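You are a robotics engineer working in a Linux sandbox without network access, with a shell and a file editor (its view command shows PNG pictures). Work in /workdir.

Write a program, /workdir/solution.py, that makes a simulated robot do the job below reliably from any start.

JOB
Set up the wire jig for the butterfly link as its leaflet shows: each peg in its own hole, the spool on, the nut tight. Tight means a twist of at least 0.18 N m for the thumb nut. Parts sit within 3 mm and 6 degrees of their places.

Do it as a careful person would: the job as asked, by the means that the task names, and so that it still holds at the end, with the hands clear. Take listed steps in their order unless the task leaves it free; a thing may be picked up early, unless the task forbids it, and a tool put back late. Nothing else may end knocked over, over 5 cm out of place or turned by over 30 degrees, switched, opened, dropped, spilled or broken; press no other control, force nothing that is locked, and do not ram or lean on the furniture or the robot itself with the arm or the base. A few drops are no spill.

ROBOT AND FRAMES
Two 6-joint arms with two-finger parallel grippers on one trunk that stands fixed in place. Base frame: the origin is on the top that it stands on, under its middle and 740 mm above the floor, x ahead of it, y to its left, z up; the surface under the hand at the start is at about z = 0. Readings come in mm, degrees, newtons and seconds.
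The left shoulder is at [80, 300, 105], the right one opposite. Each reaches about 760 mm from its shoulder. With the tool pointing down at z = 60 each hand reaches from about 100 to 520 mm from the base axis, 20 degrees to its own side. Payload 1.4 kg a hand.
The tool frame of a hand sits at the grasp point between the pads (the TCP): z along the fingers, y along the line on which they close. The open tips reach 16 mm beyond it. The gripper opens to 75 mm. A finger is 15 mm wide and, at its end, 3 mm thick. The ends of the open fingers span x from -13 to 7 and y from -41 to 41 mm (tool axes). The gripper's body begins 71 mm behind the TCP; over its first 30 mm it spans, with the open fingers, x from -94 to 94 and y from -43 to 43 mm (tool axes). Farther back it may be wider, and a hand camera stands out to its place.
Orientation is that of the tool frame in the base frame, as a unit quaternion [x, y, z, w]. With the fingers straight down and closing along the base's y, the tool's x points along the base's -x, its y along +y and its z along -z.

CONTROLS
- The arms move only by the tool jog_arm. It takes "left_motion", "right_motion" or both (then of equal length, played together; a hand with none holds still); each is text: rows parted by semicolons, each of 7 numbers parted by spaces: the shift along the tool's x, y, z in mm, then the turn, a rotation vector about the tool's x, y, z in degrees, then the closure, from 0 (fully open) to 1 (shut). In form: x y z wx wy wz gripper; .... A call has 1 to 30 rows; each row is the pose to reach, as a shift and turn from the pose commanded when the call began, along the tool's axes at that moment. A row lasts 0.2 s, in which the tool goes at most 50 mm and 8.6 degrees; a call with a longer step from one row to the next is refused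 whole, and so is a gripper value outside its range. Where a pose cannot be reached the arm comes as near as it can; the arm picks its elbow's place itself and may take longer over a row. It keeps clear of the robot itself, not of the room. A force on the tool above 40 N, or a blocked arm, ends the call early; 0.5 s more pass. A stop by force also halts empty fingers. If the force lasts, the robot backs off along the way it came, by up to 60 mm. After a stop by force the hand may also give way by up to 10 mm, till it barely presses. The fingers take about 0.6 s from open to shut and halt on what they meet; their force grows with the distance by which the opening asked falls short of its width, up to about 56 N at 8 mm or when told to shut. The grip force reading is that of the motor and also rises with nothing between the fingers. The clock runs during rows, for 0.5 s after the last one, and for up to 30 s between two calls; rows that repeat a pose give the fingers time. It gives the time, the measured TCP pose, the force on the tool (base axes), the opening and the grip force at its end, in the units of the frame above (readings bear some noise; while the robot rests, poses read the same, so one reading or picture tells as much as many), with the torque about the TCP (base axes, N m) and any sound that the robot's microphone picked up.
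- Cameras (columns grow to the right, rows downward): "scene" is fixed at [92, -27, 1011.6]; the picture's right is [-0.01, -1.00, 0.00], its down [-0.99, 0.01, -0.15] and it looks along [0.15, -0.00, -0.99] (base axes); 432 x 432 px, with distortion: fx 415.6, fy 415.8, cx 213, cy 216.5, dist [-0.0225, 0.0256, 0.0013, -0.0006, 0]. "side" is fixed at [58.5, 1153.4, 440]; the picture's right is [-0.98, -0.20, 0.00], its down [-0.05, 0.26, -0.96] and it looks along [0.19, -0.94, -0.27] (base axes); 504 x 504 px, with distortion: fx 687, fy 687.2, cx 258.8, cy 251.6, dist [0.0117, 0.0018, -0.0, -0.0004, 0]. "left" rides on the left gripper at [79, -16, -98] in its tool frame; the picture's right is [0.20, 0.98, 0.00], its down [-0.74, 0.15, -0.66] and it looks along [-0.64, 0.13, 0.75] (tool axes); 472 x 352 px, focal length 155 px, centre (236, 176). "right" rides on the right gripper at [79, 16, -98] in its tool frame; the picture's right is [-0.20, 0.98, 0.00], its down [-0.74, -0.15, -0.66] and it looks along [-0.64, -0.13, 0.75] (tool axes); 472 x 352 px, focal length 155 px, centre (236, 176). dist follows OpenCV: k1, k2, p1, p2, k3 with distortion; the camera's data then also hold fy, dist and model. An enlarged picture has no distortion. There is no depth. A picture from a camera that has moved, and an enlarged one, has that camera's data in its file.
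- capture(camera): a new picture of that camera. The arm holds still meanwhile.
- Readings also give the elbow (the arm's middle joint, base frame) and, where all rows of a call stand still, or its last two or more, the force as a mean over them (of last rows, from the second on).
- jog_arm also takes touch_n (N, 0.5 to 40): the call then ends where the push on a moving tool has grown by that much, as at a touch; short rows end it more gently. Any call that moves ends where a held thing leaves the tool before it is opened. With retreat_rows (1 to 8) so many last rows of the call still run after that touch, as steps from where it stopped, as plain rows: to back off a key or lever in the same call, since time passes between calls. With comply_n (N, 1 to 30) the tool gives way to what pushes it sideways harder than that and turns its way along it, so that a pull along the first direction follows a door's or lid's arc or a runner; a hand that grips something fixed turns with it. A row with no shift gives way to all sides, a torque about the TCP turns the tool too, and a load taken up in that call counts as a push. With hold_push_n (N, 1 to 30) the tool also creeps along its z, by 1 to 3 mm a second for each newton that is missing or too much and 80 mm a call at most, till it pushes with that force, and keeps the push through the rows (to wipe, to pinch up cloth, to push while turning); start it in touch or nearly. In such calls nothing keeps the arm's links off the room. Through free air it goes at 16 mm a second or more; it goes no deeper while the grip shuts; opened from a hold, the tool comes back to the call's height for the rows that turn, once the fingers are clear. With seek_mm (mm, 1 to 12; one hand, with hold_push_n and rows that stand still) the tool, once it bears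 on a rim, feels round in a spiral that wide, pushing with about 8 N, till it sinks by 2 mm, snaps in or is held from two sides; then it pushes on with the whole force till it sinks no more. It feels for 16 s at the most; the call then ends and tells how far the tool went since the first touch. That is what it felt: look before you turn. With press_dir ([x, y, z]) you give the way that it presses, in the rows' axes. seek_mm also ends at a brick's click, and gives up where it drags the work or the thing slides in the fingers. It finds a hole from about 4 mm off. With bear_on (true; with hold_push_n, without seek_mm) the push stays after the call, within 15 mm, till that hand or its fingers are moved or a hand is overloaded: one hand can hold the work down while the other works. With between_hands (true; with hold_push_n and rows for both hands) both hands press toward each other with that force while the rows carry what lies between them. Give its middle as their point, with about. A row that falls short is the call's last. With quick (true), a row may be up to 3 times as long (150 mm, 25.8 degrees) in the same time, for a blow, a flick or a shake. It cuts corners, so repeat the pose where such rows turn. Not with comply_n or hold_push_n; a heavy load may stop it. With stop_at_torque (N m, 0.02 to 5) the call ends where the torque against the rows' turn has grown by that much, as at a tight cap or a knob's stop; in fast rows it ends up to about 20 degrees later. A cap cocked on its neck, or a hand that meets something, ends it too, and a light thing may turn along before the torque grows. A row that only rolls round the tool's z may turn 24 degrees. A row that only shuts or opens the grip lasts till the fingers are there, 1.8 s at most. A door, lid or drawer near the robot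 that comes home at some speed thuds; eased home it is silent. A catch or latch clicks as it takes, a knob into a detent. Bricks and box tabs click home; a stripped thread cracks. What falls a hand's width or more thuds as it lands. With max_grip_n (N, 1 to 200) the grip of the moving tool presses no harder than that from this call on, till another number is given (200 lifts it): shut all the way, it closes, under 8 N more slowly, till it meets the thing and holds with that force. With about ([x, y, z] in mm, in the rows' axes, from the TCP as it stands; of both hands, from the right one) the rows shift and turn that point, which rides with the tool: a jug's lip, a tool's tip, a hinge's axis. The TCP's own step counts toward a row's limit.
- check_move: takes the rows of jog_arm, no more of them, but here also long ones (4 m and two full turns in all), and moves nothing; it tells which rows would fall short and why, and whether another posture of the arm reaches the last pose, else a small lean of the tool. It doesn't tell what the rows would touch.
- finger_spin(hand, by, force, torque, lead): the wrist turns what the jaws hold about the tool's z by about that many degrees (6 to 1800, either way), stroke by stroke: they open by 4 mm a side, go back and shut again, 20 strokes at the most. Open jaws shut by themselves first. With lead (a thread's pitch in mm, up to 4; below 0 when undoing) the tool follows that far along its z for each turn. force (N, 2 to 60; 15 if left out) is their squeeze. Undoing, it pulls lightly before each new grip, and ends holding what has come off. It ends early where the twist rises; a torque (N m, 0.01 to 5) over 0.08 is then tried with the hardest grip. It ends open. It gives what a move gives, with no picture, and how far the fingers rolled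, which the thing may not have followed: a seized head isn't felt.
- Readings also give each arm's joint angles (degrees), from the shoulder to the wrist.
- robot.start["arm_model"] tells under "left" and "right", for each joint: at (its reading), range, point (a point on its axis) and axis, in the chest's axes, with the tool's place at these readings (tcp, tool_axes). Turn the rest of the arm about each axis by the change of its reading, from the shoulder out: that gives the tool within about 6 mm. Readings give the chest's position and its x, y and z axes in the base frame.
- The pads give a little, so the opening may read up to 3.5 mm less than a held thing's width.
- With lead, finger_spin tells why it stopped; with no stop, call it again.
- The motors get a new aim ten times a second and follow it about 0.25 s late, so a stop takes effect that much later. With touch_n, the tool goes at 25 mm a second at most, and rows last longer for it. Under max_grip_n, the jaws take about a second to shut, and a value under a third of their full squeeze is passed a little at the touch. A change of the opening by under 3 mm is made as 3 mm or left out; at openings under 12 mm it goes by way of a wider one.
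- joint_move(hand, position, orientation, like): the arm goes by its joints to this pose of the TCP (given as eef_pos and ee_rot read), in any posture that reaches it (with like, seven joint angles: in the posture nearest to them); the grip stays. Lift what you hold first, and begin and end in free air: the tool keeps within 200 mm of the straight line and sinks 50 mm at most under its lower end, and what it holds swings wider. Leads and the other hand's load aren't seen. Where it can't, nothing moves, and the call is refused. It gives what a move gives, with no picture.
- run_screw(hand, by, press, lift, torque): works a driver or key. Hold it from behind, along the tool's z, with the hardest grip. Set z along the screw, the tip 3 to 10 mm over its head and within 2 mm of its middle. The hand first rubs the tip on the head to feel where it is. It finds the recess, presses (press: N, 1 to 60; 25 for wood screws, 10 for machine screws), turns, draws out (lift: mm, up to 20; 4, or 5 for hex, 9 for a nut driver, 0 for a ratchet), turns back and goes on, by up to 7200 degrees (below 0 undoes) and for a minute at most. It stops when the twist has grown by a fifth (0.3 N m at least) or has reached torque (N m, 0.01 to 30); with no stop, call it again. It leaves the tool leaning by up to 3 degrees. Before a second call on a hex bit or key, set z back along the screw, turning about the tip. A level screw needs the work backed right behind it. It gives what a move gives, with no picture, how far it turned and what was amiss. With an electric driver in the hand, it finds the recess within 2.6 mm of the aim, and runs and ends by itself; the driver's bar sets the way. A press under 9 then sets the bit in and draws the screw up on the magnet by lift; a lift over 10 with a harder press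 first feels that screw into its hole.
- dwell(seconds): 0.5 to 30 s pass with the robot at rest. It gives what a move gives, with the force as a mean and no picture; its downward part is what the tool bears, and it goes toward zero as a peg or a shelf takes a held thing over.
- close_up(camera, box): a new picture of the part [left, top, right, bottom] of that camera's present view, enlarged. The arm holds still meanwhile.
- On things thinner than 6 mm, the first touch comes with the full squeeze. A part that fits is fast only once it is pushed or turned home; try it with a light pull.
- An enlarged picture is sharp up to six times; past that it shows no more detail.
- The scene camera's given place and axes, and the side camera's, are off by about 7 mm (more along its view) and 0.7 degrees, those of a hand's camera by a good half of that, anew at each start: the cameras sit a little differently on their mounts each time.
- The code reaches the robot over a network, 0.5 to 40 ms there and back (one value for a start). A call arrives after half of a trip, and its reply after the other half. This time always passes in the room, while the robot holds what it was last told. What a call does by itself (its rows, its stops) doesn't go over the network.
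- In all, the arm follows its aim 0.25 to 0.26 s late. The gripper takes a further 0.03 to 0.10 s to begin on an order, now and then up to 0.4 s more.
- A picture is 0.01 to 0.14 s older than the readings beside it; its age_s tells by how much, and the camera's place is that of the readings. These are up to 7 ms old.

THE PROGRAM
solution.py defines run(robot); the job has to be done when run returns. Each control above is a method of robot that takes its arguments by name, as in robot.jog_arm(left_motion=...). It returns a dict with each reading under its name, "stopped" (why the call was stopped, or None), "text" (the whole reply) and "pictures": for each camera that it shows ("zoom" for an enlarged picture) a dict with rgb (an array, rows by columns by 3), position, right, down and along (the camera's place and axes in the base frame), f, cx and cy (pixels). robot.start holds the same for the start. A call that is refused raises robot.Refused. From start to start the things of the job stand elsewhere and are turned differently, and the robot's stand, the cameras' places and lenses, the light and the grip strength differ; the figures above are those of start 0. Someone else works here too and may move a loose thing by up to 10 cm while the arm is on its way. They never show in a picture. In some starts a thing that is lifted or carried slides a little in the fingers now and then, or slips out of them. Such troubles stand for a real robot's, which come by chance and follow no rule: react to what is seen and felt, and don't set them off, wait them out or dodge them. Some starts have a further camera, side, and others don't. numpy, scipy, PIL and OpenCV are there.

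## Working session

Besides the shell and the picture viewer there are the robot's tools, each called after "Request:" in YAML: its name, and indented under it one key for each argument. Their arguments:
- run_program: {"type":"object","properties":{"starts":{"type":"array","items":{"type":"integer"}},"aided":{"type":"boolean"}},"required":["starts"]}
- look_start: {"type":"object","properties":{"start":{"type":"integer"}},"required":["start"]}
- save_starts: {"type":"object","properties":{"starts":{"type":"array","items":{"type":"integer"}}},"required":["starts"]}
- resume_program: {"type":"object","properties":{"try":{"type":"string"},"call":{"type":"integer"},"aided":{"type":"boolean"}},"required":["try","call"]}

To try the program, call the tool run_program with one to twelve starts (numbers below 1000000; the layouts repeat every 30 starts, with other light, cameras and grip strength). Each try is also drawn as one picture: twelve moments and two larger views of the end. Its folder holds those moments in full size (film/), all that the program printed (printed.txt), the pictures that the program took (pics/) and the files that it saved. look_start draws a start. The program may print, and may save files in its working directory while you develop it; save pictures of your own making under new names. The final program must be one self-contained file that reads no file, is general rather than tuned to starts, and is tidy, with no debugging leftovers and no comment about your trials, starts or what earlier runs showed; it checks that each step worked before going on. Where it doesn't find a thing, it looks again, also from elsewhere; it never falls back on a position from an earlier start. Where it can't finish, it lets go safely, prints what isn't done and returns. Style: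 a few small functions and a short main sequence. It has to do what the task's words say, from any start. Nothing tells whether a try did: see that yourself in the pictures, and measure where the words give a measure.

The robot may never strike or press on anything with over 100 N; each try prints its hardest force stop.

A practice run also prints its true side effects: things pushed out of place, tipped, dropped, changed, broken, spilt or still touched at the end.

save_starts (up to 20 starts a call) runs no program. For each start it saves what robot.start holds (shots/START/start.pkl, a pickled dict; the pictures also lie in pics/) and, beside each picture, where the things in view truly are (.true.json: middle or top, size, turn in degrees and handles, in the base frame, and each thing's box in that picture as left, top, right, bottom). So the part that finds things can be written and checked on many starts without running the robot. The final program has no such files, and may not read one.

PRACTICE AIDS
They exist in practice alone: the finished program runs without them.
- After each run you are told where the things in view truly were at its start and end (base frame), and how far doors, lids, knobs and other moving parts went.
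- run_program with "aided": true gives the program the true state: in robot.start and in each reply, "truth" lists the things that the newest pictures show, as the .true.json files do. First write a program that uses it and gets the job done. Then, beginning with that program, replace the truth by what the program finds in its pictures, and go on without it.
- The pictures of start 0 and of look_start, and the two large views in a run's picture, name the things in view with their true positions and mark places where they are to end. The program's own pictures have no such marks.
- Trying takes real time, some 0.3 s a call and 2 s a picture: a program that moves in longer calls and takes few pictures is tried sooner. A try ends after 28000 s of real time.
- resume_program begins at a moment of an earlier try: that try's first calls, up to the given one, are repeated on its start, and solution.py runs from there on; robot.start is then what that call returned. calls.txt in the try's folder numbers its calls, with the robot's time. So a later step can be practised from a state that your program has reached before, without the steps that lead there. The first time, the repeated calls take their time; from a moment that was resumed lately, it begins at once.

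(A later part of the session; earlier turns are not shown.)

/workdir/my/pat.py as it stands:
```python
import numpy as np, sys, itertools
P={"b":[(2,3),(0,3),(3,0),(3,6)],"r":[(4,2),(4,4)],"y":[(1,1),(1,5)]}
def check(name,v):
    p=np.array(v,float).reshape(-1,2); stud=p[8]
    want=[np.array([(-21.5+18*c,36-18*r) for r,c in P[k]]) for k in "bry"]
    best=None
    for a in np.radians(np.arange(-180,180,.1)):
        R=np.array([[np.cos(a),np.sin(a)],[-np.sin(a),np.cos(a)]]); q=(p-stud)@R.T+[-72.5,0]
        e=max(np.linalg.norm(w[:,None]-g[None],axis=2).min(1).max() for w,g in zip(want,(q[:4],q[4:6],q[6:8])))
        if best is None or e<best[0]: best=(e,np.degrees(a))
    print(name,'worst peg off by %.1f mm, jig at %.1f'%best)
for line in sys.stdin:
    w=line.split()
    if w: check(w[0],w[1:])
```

Request:
run_program:
  starts: [5020,5021,5022,5023,5024,5025,5026,5027,5028,5029]

```text
start 5020: the program ran to its end; ended at 1055 s after 770 calls; force stops 0; side effects: none; picture: runs/061_start5020/film.png
truly, at the start (base frame, mm): small blue peg middle [164.0, -169.0, 15.0], turned 57.0 degrees; small blue peg middle [181.0, -223.0, 15.0], turned -67.0 degrees; small blue peg middle [428.0, -206.0, 25.0], turned 178.0 degrees; small blue peg middle [170.0, -66.0, 15.0], turned -60.0 degrees; medium red peg middle [389.0, -134.0, 25.0], turned -128.0 degrees; medium red peg middle [376.0, -342.0, 10.0], turned -1.0 degrees; large yellow peg middle [253.0, -397.0, 15.0], turned 107.0 degrees; large yellow peg middle [391.0, 28.0, 25.0], turned -1.0 degrees; copper wire spool middle [424.0, -70.0, 25.0], turned 105.0 degrees; brake collar middle [272.0, 81.0, 15.0], turned -88.0 degrees; thumb nut middle [176.0, 167.0, 17.0], turned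 112.0 degrees; green project board middle [321.0, -61.0, 13.0], turned -88.0 degrees; short brown ring cone middle [623.0, 267.0, 28.0], turned -88.0 degrees; short beige ring cone middle [619.0, 377.0, 28.0], turned -88.0 degrees; tall brown ring cone middle [651.0, 313.0, 40.0], turned -88.0 degrees; wire jig middle [271.0, -55.0, 46.0], turned -88.0 degrees
truly, at the end (base frame, mm): small blue peg middle [273.0, -87.0, 32.0], turned 67.0 degrees; small blue peg middle [254.0, -34.0, 32.0], turned 4.0 degrees; small blue peg middle [257.0, -142.0, 32.0], turned 145.0 degrees; small blue peg middle [309.0, -87.0, 32.0], turned -75.0 degrees; medium red peg middle [237.0, -70.0, 32.0], turned -68.0 degrees; medium red peg middle [238.0, -106.0, 32.0], turned -158.0 degrees; large yellow peg middle [291.0, -51.0, 32.0], turned 159.0 degrees; large yellow peg middle [292.0, -123.0, 32.0], turned -17.0 degrees; copper wire spool middle [271.0, 18.0, 43.0], turned 89.0 degrees; brake collar middle [270.0, 18.0, 62.0], turned -106.0 degrees; thumb nut middle [271.0, 18.0, 74.0], turned 153.0 degrees; teal t-shirt middle [339.0, -602.0, 36.0], its own corners (two of the hem, then the upper outer ends) [[347.0, -681.0, 5.0], [336.0, -609.0, 5.0], [435.0, -549.0, 5.0], [264.0, -660.0, 5.0]], the middle of its top edge [359.0, -518.0, 9.0], 20% lying open; white basket middle [348.0, -605.0, 43.0], turned 2.0 degrees; green project board middle [321.0, -61.0, 13.0], turned -88.0 degrees; wire jig middle [273.0, -55.0, 46.0], turned -89.0 degrees

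start 5021: the program ran to its end; ended at 1087 s after 772 calls; force stops 0; side effects: none; picture: runs/061_start5021/film.png
truly, at the start (base frame, mm): small blue peg middle [243.0, -138.0, 29.0], turned -91.0 degrees; small blue peg middle [280.0, -291.0, 15.0], turned 7.0 degrees; small blue peg middle [433.0, -125.0, 25.0], turned -173.0 degrees; small blue peg middle [164.0, -133.0, 15.0], turned 111.0 degrees; medium red peg middle [436.0, 84.0, 25.0], turned -12.0 degrees; medium red peg middle [389.0, -245.0, 25.0], turned -168.0 degrees; large yellow peg middle [150.0, -227.0, 15.0], turned -102.0 degrees; large yellow peg middle [402.0, -78.0, 25.0], turned 25.0 degrees; copper wire spool middle [384.0, 201.0, 25.0], turned -154.0 degrees; brake collar middle [294.0, 242.0, 15.0], turned 157.0 degrees; thumb nut middle [219.0, 214.0, 17.0], turned 126.0 degrees; short brown ring cone middle [633.0, 325.0, 28.0], turned -91.0 degrees; short white ring cone middle [626.0, -365.0, 28.0], turned -91.0 degrees; teal t-shirt middle [305.0, -529.0, 36.0], its own corners (two of the hem, then the upper outer ends) [[309.0, -608.0, 5.0], [301.0, -536.0, 5.0], [404.0, -480.0, 5.0], [227.0, -583.0, 5.0]], the middle of its top edge [329.0, -445.0, 9.0], 20% lying open; white basket middle [314.0, -532.0, 43.0], turned -1.0 degrees; tall white ring cone middle [656.0, -320.0, 40.0], turned -91.0 degrees
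truly, at the end (base frame, mm): small blue peg middle [246.0, -65.0, 32.0], turned -76.0 degrees; small blue peg middle [265.0, -11.0, 32.0], turned 66.0 degrees; small blue peg middle [248.0, 43.0, 32.0], turned -159.0 degrees; small blue peg middle [301.0, -11.0, 32.0], turned -158.0 degrees; medium red peg middle [229.0, 8.0, 32.0], turned 144.0 degrees; medium red peg middle [229.0, -29.0, 32.0], turned -119.0 degrees; large yellow peg middle [283.0, -47.0, 32.0], turned -26.0 degrees; large yellow peg middle [283.0, 25.0, 32.0], turned 54.0 degrees; copper wire spool middle [267.0, 94.0, 43.0], turned -138.0 degrees; brake collar middle [266.0, 94.0, 62.0], turned -98.0 degrees; thumb nut middle [266.0, 94.0, 74.0], turned 161.0 degrees; teal t-shirt middle [305.0, -529.0, 36.0], its own corners (two of the hem, then the upper outer ends) [[309.0, -608.0, 5.0], [301.0, -536.0, 5.0], [404.0, -480.0, 5.0], [227.0, -583.0, 5.0]], the middle of its top edge [329.0, -445.0, 9.0], 20% lying open; white basket middle [314.0, -532.0, 43.0], turned -1.0 degrees
Trying again: stopped in row 4 (right hand): the held thing left the tool; the commanded pose is now the measured one.

start 5022: the program ran to its end; ended at 1173 s after 817 calls; force stops 0; side effects: none; picture: runs/061_start5022/film.png
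truly, at the start (base frame, mm): small blue peg middle [204.0, -150.0, 15.0], turned -37.0 degrees; small blue peg middle [349.0, -276.0, 15.0], turned -21.0 degrees; small blue peg middle [401.0, 28.0, 25.0], turned 46.0 degrees; small blue peg middle [200.0, -55.0, 15.0], turned -64.0 degrees; medium red peg middle [469.0, 57.0, 25.0], turned 91.0 degrees; medium red peg middle [504.0, -193.0, 25.0], turned 62.0 degrees; large yellow peg middle [274.0, -274.0, 25.0], turned -139.0 degrees; large yellow peg middle [417.0, -79.0, 25.0], turned -59.0 degrees; copper wire spool middle [298.0, 210.0, 25.0], turned 7.0 degrees; brake collar middle [170.0, 60.0, 9.0], turned 158.0 degrees; thumb nut middle [140.0, 197.0, 9.0], turned -136.0 degrees; short brown ring cone middle [571.0, 390.0, 28.0], turned -76.0 degrees; teal t-shirt middle [467.0, -519.0, 36.0], its own corners (two of the hem, then the upper outer ends) [[490.0, -595.0, 5.0], [465.0, -526.0, 5.0], [551.0, -447.0, 5.0], [405.0, -591.0, 5.0]], the middle of its top edge [469.0, -432.0, 9.0], 20% lying open; white basket middle [477.0, -520.0, 43.0], turned 14.0 degrees; wire jig leaflet middle [588.0, 109.0, 133.0], turned -77.0 degrees; green project board middle [341.0, 8.0, 13.0], turned -76.0 degrees
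truly, at the end (base frame, mm): small blue peg middle [298.0, -28.0, 32.0], turned 33.0 degrees; small blue peg middle [294.0, -85.0, 32.0], turned -89.0 degrees; small blue peg middle [268.0, 20.0, 32.0], turned -60.0 degrees; small blue peg middle [334.0, -20.0, 32.0], turned -141.0 degrees; medium red peg middle [259.0, -19.0, 32.0], turned 1.0 degrees; medium red peg middle [268.0, -54.0, 32.0], turned 77.0 degrees; large yellow peg middle [307.0, 11.0, 32.0], turned -110.0 degrees; large yellow peg middle [324.0, -59.0, 32.0], turned -60.0 degrees; copper wire spool middle [273.0, 74.0, 43.0], turned 39.0 degrees; brake collar middle [273.0, 73.0, 62.0], turned -171.0 degrees; thumb nut middle [273.0, 74.0, 74.0], turned -125.0 degrees; teal t-shirt middle [467.0, -519.0, 36.0], its own corners (two of the hem, then the upper outer ends) [[490.0, -595.0, 5.0], [465.0, -526.0, 5.0], [551.0, -447.0, 5.0], [405.0, -591.0, 5.0]], the middle of its top edge [469.0, -432.0, 9.0], 20% lying open; white basket middle [477.0, -520.0, 43.0], turned 14.0 degrees
Trying again: the red peg is not where it was.

start 5023: the program ran to its end; ended at 1335 s after 957 calls; force stops 0; side effects: none; picture: runs/061_start5023/film.png
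truly, at the start (base frame, mm): small blue peg middle [320.0, -246.0, 15.0], turned -76.0 degrees; small blue peg middle [275.0, -76.0, 18.0], turned -32.0 degrees; small blue peg middle [401.0, 87.0, 25.0], turned -60.0 degrees; small blue peg middle [234.0, -63.0, 25.0], turned 123.0 degrees; medium red peg middle [381.0, -14.0, 25.0], turned 76.0 degrees; medium red peg middle [394.0, -227.0, 10.0], turned -8.0 degrees; large yellow peg middle [282.0, -257.0, 15.0], turned -28.0 degrees; large yellow peg middle [472.0, 181.0, 25.0], turned -48.0 degrees; copper wire spool middle [348.0, 218.0, 25.0], turned 176.0 degrees; brake collar middle [335.0, 323.0, 9.0], turned 177.0 degrees; thumb nut middle [195.0, 211.0, 17.0], turned -33.0 degrees; teal t-shirt middle [407.0, -490.0, 36.0], its own corners (two of the hem, then the upper outer ends) [[421.0, -568.0, 5.0], [405.0, -497.0, 5.0], [500.0, -430.0, 5.0], [337.0, -553.0, 5.0]], the middle of its top edge [421.0, -404.0, 9.0], 20% lying open; white basket middle [417.0, -492.0, 43.0], turned 6.0 degrees; short brown ring cone middle [629.0, 397.0, 28.0], turned -84.0 degrees; wire jig middle [300.0, 51.0, 46.0], turned -84.0 degrees; wire jig leaflet middle [619.0, 79.0, 133.0], turned -84.0 degrees
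truly, at the end (base frame, mm): small blue peg middle [305.0, 19.0, 32.0], turned 14.0 degrees; small blue peg middle [293.0, -36.0, 32.0], turned 24.0 degrees; small blue peg middle [281.0, 71.0, 32.0], turned 3.0 degrees; small blue peg middle [340.0, 23.0, 32.0], turned 35.0 degrees; medium red peg middle [267.0, 33.0, 32.0], turned -96.0 degrees; medium red peg middle [271.0, -3.0, 32.0], turned 125.0 degrees; large yellow peg middle [319.0, 57.0, 32.0], turned 122.0 degrees; large yellow peg middle [326.0, -15.0, 32.0], turned -33.0 degrees; copper wire spool middle [293.0, 123.0, 43.0], turned -166.0 degrees; brake collar middle [293.0, 123.0, 62.0], turned 78.0 degrees; thumb nut middle [293.0, 123.0, 74.0], turned 52.0 degrees; teal t-shirt middle [407.0, -490.0, 36.0], its own corners (two of the hem, then the upper outer ends) [[421.0, -568.0, 5.0], [405.0, -497.0, 5.0], [500.0, -430.0, 5.0], [337.0, -553.0, 5.0]], the middle of its top edge [421.0, -404.0, 9.0], 20% lying open; white basket middle [417.0, -492.0, 43.0], turned 6.0 degrees; wire jig middle [301.0, 51.0, 46.0], turned -84.0 degrees
Trying again: the blue peg sits badly in the fingers.

start 5024: the program ran to its end; ended at 993 s after 731 calls; force stops 0; side effects: none; picture: runs/061_start5024/film.png
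truly, at the start (base frame, mm): small blue peg middle [194.0, -121.0, 25.0], turned 0.0 degrees; small blue peg middle [151.0, 15.0, 15.0], turned 180.0 degrees; small blue peg middle [429.0, -132.0, 25.0], turned 131.0 degrees; small blue peg middle [179.0, 64.0, 15.0], turned -39.0 degrees; medium red peg middle [444.0, -89.0, 25.0], turned 148.0 degrees; medium red peg middle [430.0, -187.0, 15.0], turned 167.0 degrees; large yellow peg middle [199.0, -173.0, 15.0], turned -174.0 degrees; large yellow peg middle [444.0, -15.0, 25.0], turned 96.0 degrees; copper wire spool middle [441.0, 278.0, 25.0], turned 56.0 degrees; brake collar middle [311.0, 282.0, 15.0], turned 92.0 degrees; thumb nut middle [196.0, 354.0, 11.0], turned 87.0 degrees; teal t-shirt middle [293.0, -453.0, 36.0], its own corners (two of the hem, then the upper outer ends) [[293.0, -532.0, 5.0], [289.0, -459.0, 5.0], [394.0, -409.0, 5.0], [213.0, -503.0, 5.0]], the middle of its top edge [321.0, -370.0, 9.0], 20% lying open; white basket middle [302.0, -456.0, 43.0], turned -3.0 degrees; short white ring cone middle [621.0, -304.0, 28.0], turned -93.0 degrees; wire jig middle [278.0, 99.0, 46.0], turned -93.0 degrees; short grey ring cone middle [615.0, -413.0, 28.0], turned -93.0 degrees
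truly, at the end (base frame, mm): small blue peg middle [261.0, 122.0, 32.0], turned 46.0 degrees; small blue peg middle [276.0, 67.0, 32.0], turned -162.0 degrees; small blue peg middle [255.0, 14.0, 32.0], turned 161.0 degrees; small blue peg middle [312.0, 65.0, 32.0], turned -10.0 degrees; medium red peg middle [241.0, 87.0, 32.0], turned 163.0 degrees; medium red peg middle [239.0, 51.0, 32.0], turned -118.0 degrees; large yellow peg middle [292.0, 30.0, 32.0], turned 90.0 degrees; large yellow peg middle [296.0, 102.0, 32.0], turned 110.0 degrees; copper wire spool middle [283.0, 172.0, 43.0], turned -10.0 degrees; brake collar middle [282.0, 172.0, 62.0], turned 98.0 degrees; thumb nut middle [282.0, 172.0, 74.0], turned -168.0 degrees; teal t-shirt middle [293.0, -453.0, 36.0], its own corners (two of the hem, then the upper outer ends) [[293.0, -532.0, 5.0], [289.0, -459.0, 5.0], [394.0, -409.0, 5.0], [213.0, -503.0, 5.0]], the middle of its top edge [321.0, -370.0, 9.0], 20% lying open; white basket middle [302.0, -456.0, 43.0], turned -3.0 degrees; wire jig middle [278.0, 99.0, 46.0], turned -93.0 degrees

start 5025: the program ran to its end; ended at 1023 s after 743 calls; force stops 0; side effects: none; picture: runs/061_start5025/film.png
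truly, at the start (base frame, mm): small blue peg middle [179.0, -59.0, 15.0], turned 4.0 degrees; small blue peg middle [231.0, -83.0, 25.0], turned 61.0 degrees; small blue peg middle [469.0, -55.0, 25.0], turned 39.0 degrees; small blue peg middle [240.0, -45.0, 25.0], turned -154.0 degrees; medium red peg middle [457.0, 248.0, 25.0], turned 116.0 degrees; medium red peg middle [425.0, -130.0, 25.0], turned 42.0 degrees; large yellow peg middle [202.0, -141.0, 15.0], turned 63.0 degrees; large yellow peg middle [458.0, 168.0, 25.0], turned 40.0 degrees; copper wire spool middle [540.0, 281.0, 25.0], turned 106.0 degrees; brake collar middle [461.0, 349.0, 15.0], turned 137.0 degrees; thumb nut middle [320.0, 328.0, 17.0], turned -176.0 degrees; teal t-shirt middle [286.0, -420.0, 36.0], its own corners (two of the hem, then the upper outer ends) [[277.0, -499.0, 5.0], [281.0, -427.0, 5.0], [391.0, -389.0, 5.0], [201.0, -461.0, 5.0]], the middle of its top edge [323.0, -342.0, 9.0], 20% lying open; white basket middle [295.0, -425.0, 43.0], turned -10.0 degrees; wire jig middle [335.0, 129.0, 46.0], turned -100.0 degrees; short white ring cone middle [629.0, -311.0, 28.0], turned -100.0 degrees; green project board middle [383.0, 113.0, 13.0], turned -100.0 degrees
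truly, at the end (base frame, mm): small blue peg middle [330.0, 97.0, 32.0], turned 33.0 degrees; small blue peg middle [322.0, 153.0, 32.0], turned -160.0 degrees; small blue peg middle [303.0, 47.0, 32.0], turned 53.0 degrees; small blue peg middle [366.0, 91.0, 32.0], turned 159.0 degrees; medium red peg middle [298.0, 121.0, 32.0], turned -111.0 degrees; medium red peg middle [292.0, 85.0, 32.0], turned 132.0 degrees; large yellow peg middle [342.0, 58.0, 32.0], turned 63.0 degrees; large yellow peg middle [354.0, 129.0, 32.0], turned 25.0 degrees; copper wire spool middle [349.0, 199.0, 43.0], turned 75.0 degrees; brake collar middle [349.0, 200.0, 62.0], turned -151.0 degrees; thumb nut middle [349.0, 200.0, 74.0], turned 161.0 degrees; teal t-shirt middle [286.0, -420.0, 36.0], its own corners (two of the hem, then the upper outer ends) [[277.0, -499.0, 5.0], [281.0, -427.0, 5.0], [391.0, -389.0, 5.0], [201.0, -461.0, 5.0]], the middle of its top edge [323.0, -342.0, 9.0], 20% lying open; white basket middle [295.0, -425.0, 43.0], turned -10.0 degrees; wire jig middle [336.0, 129.0, 46.0], turned -100.0 degrees

start 5026: the program ran to its end; ended at 1909 s after 1197 calls; force stops 0; side effects: none; picture: runs/061_start5026/film.png
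truly, at the start (base frame, mm): small blue peg middle [331.0, -311.0, 7.0], turned -166.0 degrees; small blue peg middle [231.0, -254.0, 17.0], turned -75.0 degrees; small blue peg middle [452.0, -169.0, 25.0], turned -6.0 degrees; small blue peg middle [156.0, -90.0, 15.0], turned 20.0 degrees; medium red peg middle [452.0, -112.0, 25.0], turned -128.0 degrees; medium red peg middle [459.0, -226.0, 25.0], turned 153.0 degrees; large yellow peg middle [308.0, -335.0, 15.0], turned -86.0 degrees; large yellow peg middle [441.0, 3.0, 25.0], turned -73.0 degrees; copper wire spool middle [332.0, 128.0, 25.0], turned 35.0 degrees; brake collar middle [138.0, 84.0, 15.0], turned -144.0 degrees; thumb nut middle [129.0, 231.0, 12.0], turned 9.0 degrees; short brown ring cone middle [534.0, 377.0, 28.0], turned -77.0 degrees; short beige ring cone middle [509.0, 484.0, 28.0], turned -77.0 degrees; teal t-shirt middle [423.0, -531.0, 36.0], its own corners (two of the hem, then the upper outer ends) [[445.0, -607.0, 5.0], [421.0, -538.0, 5.0], [507.0, -460.0, 5.0], [361.0, -602.0, 5.0]], the middle of its top edge [426.0, -444.0, 9.0], 20% lying open; white basket middle [432.0, -532.0, 43.0], turned 13.0 degrees; tall beige ring cone middle [527.0, 534.0, 40.0], turned -77.0 degrees
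truly, at the end (base frame, mm): small blue peg middle [253.0, -96.0, 32.0], turned -17.0 degrees; small blue peg middle [228.0, 9.0, 32.0], turned 108.0 degrees; small blue peg middle [293.0, -31.0, 32.0], turned 115.0 degrees; small blue peg middle [258.0, -39.0, 32.0], turned 21.0 degrees; medium red peg middle [219.0, -30.0, 32.0], turned -161.0 degrees; medium red peg middle [228.0, -65.0, 32.0], turned 170.0 degrees; large yellow peg middle [268.0, 0.0, 32.0], turned -41.0 degrees; large yellow peg middle [284.0, -70.0, 32.0], turned -172.0 degrees; copper wire spool middle [234.0, 64.0, 43.0], turned 65.0 degrees; brake collar middle [234.0, 62.0, 62.0], turned -23.0 degrees; thumb nut middle [234.0, 63.0, 74.0], turned 51.0 degrees; teal t-shirt middle [423.0, -531.0, 36.0], its own corners (two of the hem, then the upper outer ends) [[445.0, -607.0, 5.0], [421.0, -538.0, 5.0], [507.0, -460.0, 5.0], [361.0, -602.0, 5.0]], the middle of its top edge [426.0, -444.0, 9.0], 20% lying open; white basket middle [432.0, -532.0, 43.0], turned 13.0 degrees; short beige ring cone middle [509.0, 484.0, 28.0], turned -77.0 degrees; short brown ring cone middle [534.0, 377.0, 28.0], turned -77.0 degrees; tall beige ring cone middle [527.0, 534.0, 40.0], turned -77.0 degrees
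Trying again: the red peg is not where it was.
Trying again: the nut is not in the fingers.
Trying again: stopped in row 1 (left hand): the held thing left the tool; the commanded pose is now the measured one.
Trying again: the left hand did not get there.
Trying again: the nut had to be pushed out of a tight place.
Trying again: the nut had to be pushed out of a tight place.

start 5027: the program ran to its end; ended at 1205 s after 874 calls; force stops 0; side effects: none; picture: runs/061_start5027/film.png
truly, at the start (base frame, mm): small blue peg middle [211.0, -136.0, 25.0], turned 83.0 degrees; small blue peg middle [280.0, -112.0, 18.0], turned -114.0 degrees; small blue peg middle [423.0, 49.0, 25.0], turned -6.0 degrees; small blue peg middle [193.0, -64.0, 25.0], turned 152.0 degrees; medium red peg middle [329.0, -139.0, 29.0], turned -79.0 degrees; medium red peg middle [459.0, -229.0, 15.0], turned -158.0 degrees; large yellow peg middle [247.0, -283.0, 15.0], turned 24.0 degrees; large yellow peg middle [378.0, -5.0, 25.0], turned 90.0 degrees; copper wire spool middle [438.0, -90.0, 25.0], turned -38.0 degrees; brake collar middle [374.0, 280.0, 15.0], turned 81.0 degrees; thumb nut middle [177.0, 183.0, 17.0], turned 44.0 degrees; short brown ring cone middle [565.0, 385.0, 28.0], turned -79.0 degrees; teal t-shirt middle [422.0, -518.0, 36.0], its own corners (two of the hem, then the upper outer ends) [[442.0, -595.0, 5.0], [420.0, -526.0, 5.0], [508.0, -450.0, 5.0], [357.0, -587.0, 5.0]], the middle of its top edge [428.0, -431.0, 9.0], 20% lying open; white basket middle [431.0, -519.0, 43.0], turned 11.0 degrees; wire jig leaflet middle [581.0, 70.0, 133.0], turned -79.0 degrees; green project board middle [318.0, 14.0, 13.0], turned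 -79.0 degrees
truly, at the end (base frame, mm): small blue peg middle [310.0, -13.0, 32.0], turned 88.0 degrees; small blue peg middle [267.0, -77.0, 32.0], turned 176.0 degrees; small blue peg middle [246.0, 29.0, 32.0], turned -128.0 degrees; small blue peg middle [274.0, -20.0, 32.0], turned 144.0 degrees; medium red peg middle [243.0, -45.0, 32.0], turned 28.0 degrees; medium red peg middle [236.0, -10.0, 32.0], turned -129.0 degrees; large yellow peg middle [285.0, 19.0, 32.0], turned 54.0 degrees; large yellow peg middle [299.0, -52.0, 32.0], turned -67.0 degrees; copper wire spool middle [254.0, 83.0, 43.0], turned -8.0 degrees; brake collar middle [254.0, 83.0, 62.0], turned 20.0 degrees; thumb nut middle [254.0, 83.0, 74.0], turned 73.0 degrees; teal t-shirt middle [422.0, -518.0, 36.0], its own corners (two of the hem, then the upper outer ends) [[442.0, -595.0, 5.0], [420.0, -526.0, 5.0], [508.0, -450.0, 5.0], [357.0, -587.0, 5.0]], the middle of its top edge [428.0, -431.0, 9.0], 20% lying open; white basket middle [431.0, -519.0, 43.0], turned 11.0 degrees
Trying again: the blue peg sits badly in the fingers.

start 5028: the program ran to its end; ended at 1088 s after 785 calls; force stops 0; side effects: none; picture: runs/061_start5028/film.png
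truly, at the start (base frame, mm): small blue peg middle [169.0, 24.0, 25.0], turned -141.0 degrees; small blue peg middle [242.0, -214.0, 25.0], turned -119.0 degrees; small blue peg middle [446.0, 12.0, 25.0], turned 122.0 degrees; small blue peg middle [186.0, -151.0, 15.0], turned 87.0 degrees; medium red peg middle [422.0, -69.0, 25.0], turned 18.0 degrees; medium red peg middle [462.0, -203.0, 25.0], turned -34.0 degrees; large yellow peg middle [239.0, -287.0, 15.0], turned -116.0 degrees; large yellow peg middle [400.0, 72.0, 25.0], turned 67.0 degrees; copper wire spool middle [367.0, 217.0, 25.0], turned -99.0 degrees; brake collar middle [214.0, 237.0, 15.0], turned 66.0 degrees; thumb nut middle [137.0, 207.0, 17.0], turned -56.0 degrees; teal t-shirt middle [446.0, -506.0, 36.0], its own corners (two of the hem, then the upper outer ends) [[471.0, -581.0, 5.0], [444.0, -514.0, 5.0], [529.0, -433.0, 5.0], [386.0, -579.0, 5.0]], the middle of its top edge [447.0, -419.0, 9.0], 20% lying open; white basket middle [456.0, -507.0, 43.0], turned 15.0 degrees; short beige ring cone middle [508.0, 510.0, 28.0], turned -75.0 degrees; wire jig leaflet middle [562.0, 85.0, 133.0], turned -74.0 degrees; green project board middle [312.0, 19.0, 13.0], turned -75.0 degrees
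truly, at the end (base frame, mm): small blue peg middle [305.0, -9.0, 32.0], turned -169.0 degrees; small blue peg middle [270.0, -18.0, 32.0], turned -93.0 degrees; small blue peg middle [266.0, -75.0, 32.0], turned 107.0 degrees; small blue peg middle [239.0, 30.0, 32.0], turned 63.0 degrees; medium red peg middle [240.0, -45.0, 32.0], turned 124.0 degrees; medium red peg middle [231.0, -10.0, 32.0], turned -4.0 degrees; large yellow peg middle [279.0, 21.0, 32.0], turned -116.0 degrees; large yellow peg middle [296.0, -48.0, 32.0], turned 51.0 degrees; copper wire spool middle [244.0, 83.0, 43.0], turned -24.0 degrees; brake collar middle [243.0, 83.0, 62.0], turned 89.0 degrees; thumb nut middle [244.0, 84.0, 74.0], turned -61.0 degrees; teal t-shirt middle [446.0, -506.0, 36.0], its own corners (two of the hem, then the upper outer ends) [[471.0, -581.0, 5.0], [444.0, -514.0, 5.0], [529.0, -433.0, 5.0], [386.0, -579.0, 5.0]], the middle of its top edge [447.0, -419.0, 9.0], 20% lying open; white basket middle [456.0, -507.0, 43.0], turned 15.0 degrees; short beige ring cone middle [508.0, 510.0, 28.0], turned -75.0 degrees; short brown ring cone middle [536.0, 404.0, 28.0], turned -75.0 degrees; tall beige ring cone middle [525.0, 562.0, 40.0], turned -75.0 degrees
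Trying again: stopped in row 3 (left hand): the held thing left the tool; the commanded pose is now the measured one.

start 5029: the program ran to its end; ended at 1159 s after 829 calls; force stops 0; side effects: none; picture: runs/061_start5029/film.png
truly, at the start (base frame, mm): small blue peg middle [222.0, 53.0, 15.0], turned -90.0 degrees; small blue peg middle [155.0, -169.0, 15.0], turned -144.0 degrees; small blue peg middle [407.0, -245.0, 25.0], turned -136.0 degrees; small blue peg middle [198.0, -16.0, 15.0], turned -66.0 degrees; medium red peg middle [425.0, -124.0, 25.0], turned 71.0 degrees; medium red peg middle [337.0, -259.0, 29.0], turned -103.0 degrees; large yellow peg middle [150.0, -219.0, 15.0], turned 5.0 degrees; large yellow peg middle [479.0, -84.0, 25.0], turned 23.0 degrees; copper wire spool middle [446.0, 1.0, 25.0], turned 49.0 degrees; brake collar middle [299.0, 141.0, 15.0], turned -17.0 degrees; thumb nut middle [340.0, 267.0, 7.0], turned 97.0 degrees; green project board middle [360.0, -22.0, 13.0], turned -103.0 degrees; short white ring cone middle [585.0, -457.0, 28.0], turned -103.0 degrees; wire jig leaflet middle [623.0, -81.0, 133.0], turned -103.0 degrees; teal t-shirt middle [236.0, -549.0, 36.0], its own corners (two of the hem, then the upper outer ends) [[224.0, -628.0, 5.0], [231.0, -555.0, 5.0], [343.0, -523.0, 5.0], [149.0, -586.0, 5.0]], the middle of its top edge [277.0, -473.0, 9.0], 20% lying open; white basket middle [245.0, -555.0, 43.0], turned -13.0 degrees
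truly, at the end (base frame, mm): small blue peg middle [300.0, 21.0, 32.0], turned -75.0 degrees; small blue peg middle [306.0, -35.0, 32.0], turned -160.0 degrees; small blue peg middle [276.0, -84.0, 32.0], turned -173.0 degrees; small blue peg middle [341.0, -43.0, 32.0], turned -42.0 degrees; medium red peg middle [275.0, -10.0, 32.0], turned 27.0 degrees; medium red peg middle [267.0, -45.0, 32.0], turned -14.0 degrees; large yellow peg middle [332.0, -4.0, 32.0], turned 156.0 degrees; large yellow peg middle [315.0, -74.0, 32.0], turned 39.0 degrees; copper wire spool middle [329.0, 67.0, 43.0], turned 50.0 degrees; brake collar middle [330.0, 68.0, 62.0], turned -63.0 degrees; thumb nut middle [329.0, 67.0, 74.0], turned 1.0 degrees; teal t-shirt middle [236.0, -549.0, 36.0], its own corners (two of the hem, then the upper outer ends) [[224.0, -628.0, 5.0], [231.0, -555.0, 5.0], [343.0, -523.0, 5.0], [149.0, -586.0, 5.0]], the middle of its top edge [277.0, -473.0, 9.0], 20% lying open; white basket middle [245.0, -555.0, 43.0], turned -13.0 degrees
Trying again: stopped in row 5 (right hand): the held thing left the tool; the commanded pose is now the measured one.
```

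```bash
cd /workdir && python3 my/pat.py <<'E'
5020 273 -87 254 -34 257 -142 309 -87 237 -70 238 -106 291 -51 292 -123 271 18
5021 246 -65 265 -11 248 43 301 -11 229 8 229 -29 283 -47 283 25 267 94
5022 298 -28 294 -85 268 20 334 -20 259 -19 268 -54 307 11 324 -59 273 74
5023 305 19 293 -36 281 71 340 23 267 33 271 -3 319 57 326 -15 293 123
5024 261 122 276 67 255 14 312 65 241 87 239 51 292 30 296 102 283 172
5025 330 97 322 153 303 47 366 91 298 121 292 85 342 58 354 129 349 199
5026 253 -96 228 9 293 -31 258 -39 219 -30 228 -65 268 0 284 -70 234 64
5027 310 -13 267 -77 246 29 274 -20 243 -45 236 -10 285 19 299 -52 254 83
5028 305 -9 270 -18 266 -75 239 30 240 -45 231 -10 279 21 296 -48 244 83
5029 300 21 306 -35 276 -84 341 -43 275 -10 267 -45 332 -4 315 -74 329 67
E
tail -22 runs/061_start5026/calls.txt | cut -c1-160; ls runs/061_start5026
```

```text
5020 worst peg off by 0.9 mm, jig at -88.7
5021 worst peg off by 0.8 mm, jig at -91.1
5022 worst peg off by 1.1 mm, jig at -75.9
5023 worst peg off by 1.0 mm, jig at -83.5
5024 worst peg off by 0.7 mm, jig at -93.8
5025 worst peg off by 1.7 mm, jig at -100.0
5026 worst peg off by 1.3 mm, jig at -76.6
5027 worst peg off by 0.8 mm, jig at -78.7
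5028 worst peg off by 1.2 mm, jig at -75.6
5029 worst peg off by 0.8 mm, jig at -102.7
1176 1885.7 s jog_arm
1177 1887.3 s jog_arm
1178 1888.4 s jog_arm
1179 1889.9 s jog_arm
1180 1891.6 s jog_arm
1181 1891.6 s close_up
1182 1891.7 s close_up
1183 1893.9 s jog_arm
1184 1895.0 s jog_arm
1185 1896.1 s jog_arm
1186 1897.2 s jog_arm
1187 1898.3 s jog_arm
1188 1899.2 s jog_arm
1189 1900.1 s jog_arm
1190 1901.0 s jog_arm
1191 1902.1 s jog_arm
1192 1903.7 s jog_arm
1193 1905.4 s jog_arm
1194 1907.1 s jog_arm
1195 1908.8 s jog_arm
1196 1908.8 s close_up
1197 1908.8 s close_up
calls.txt
film
film.png
pics
printed.txt
solution.py
```

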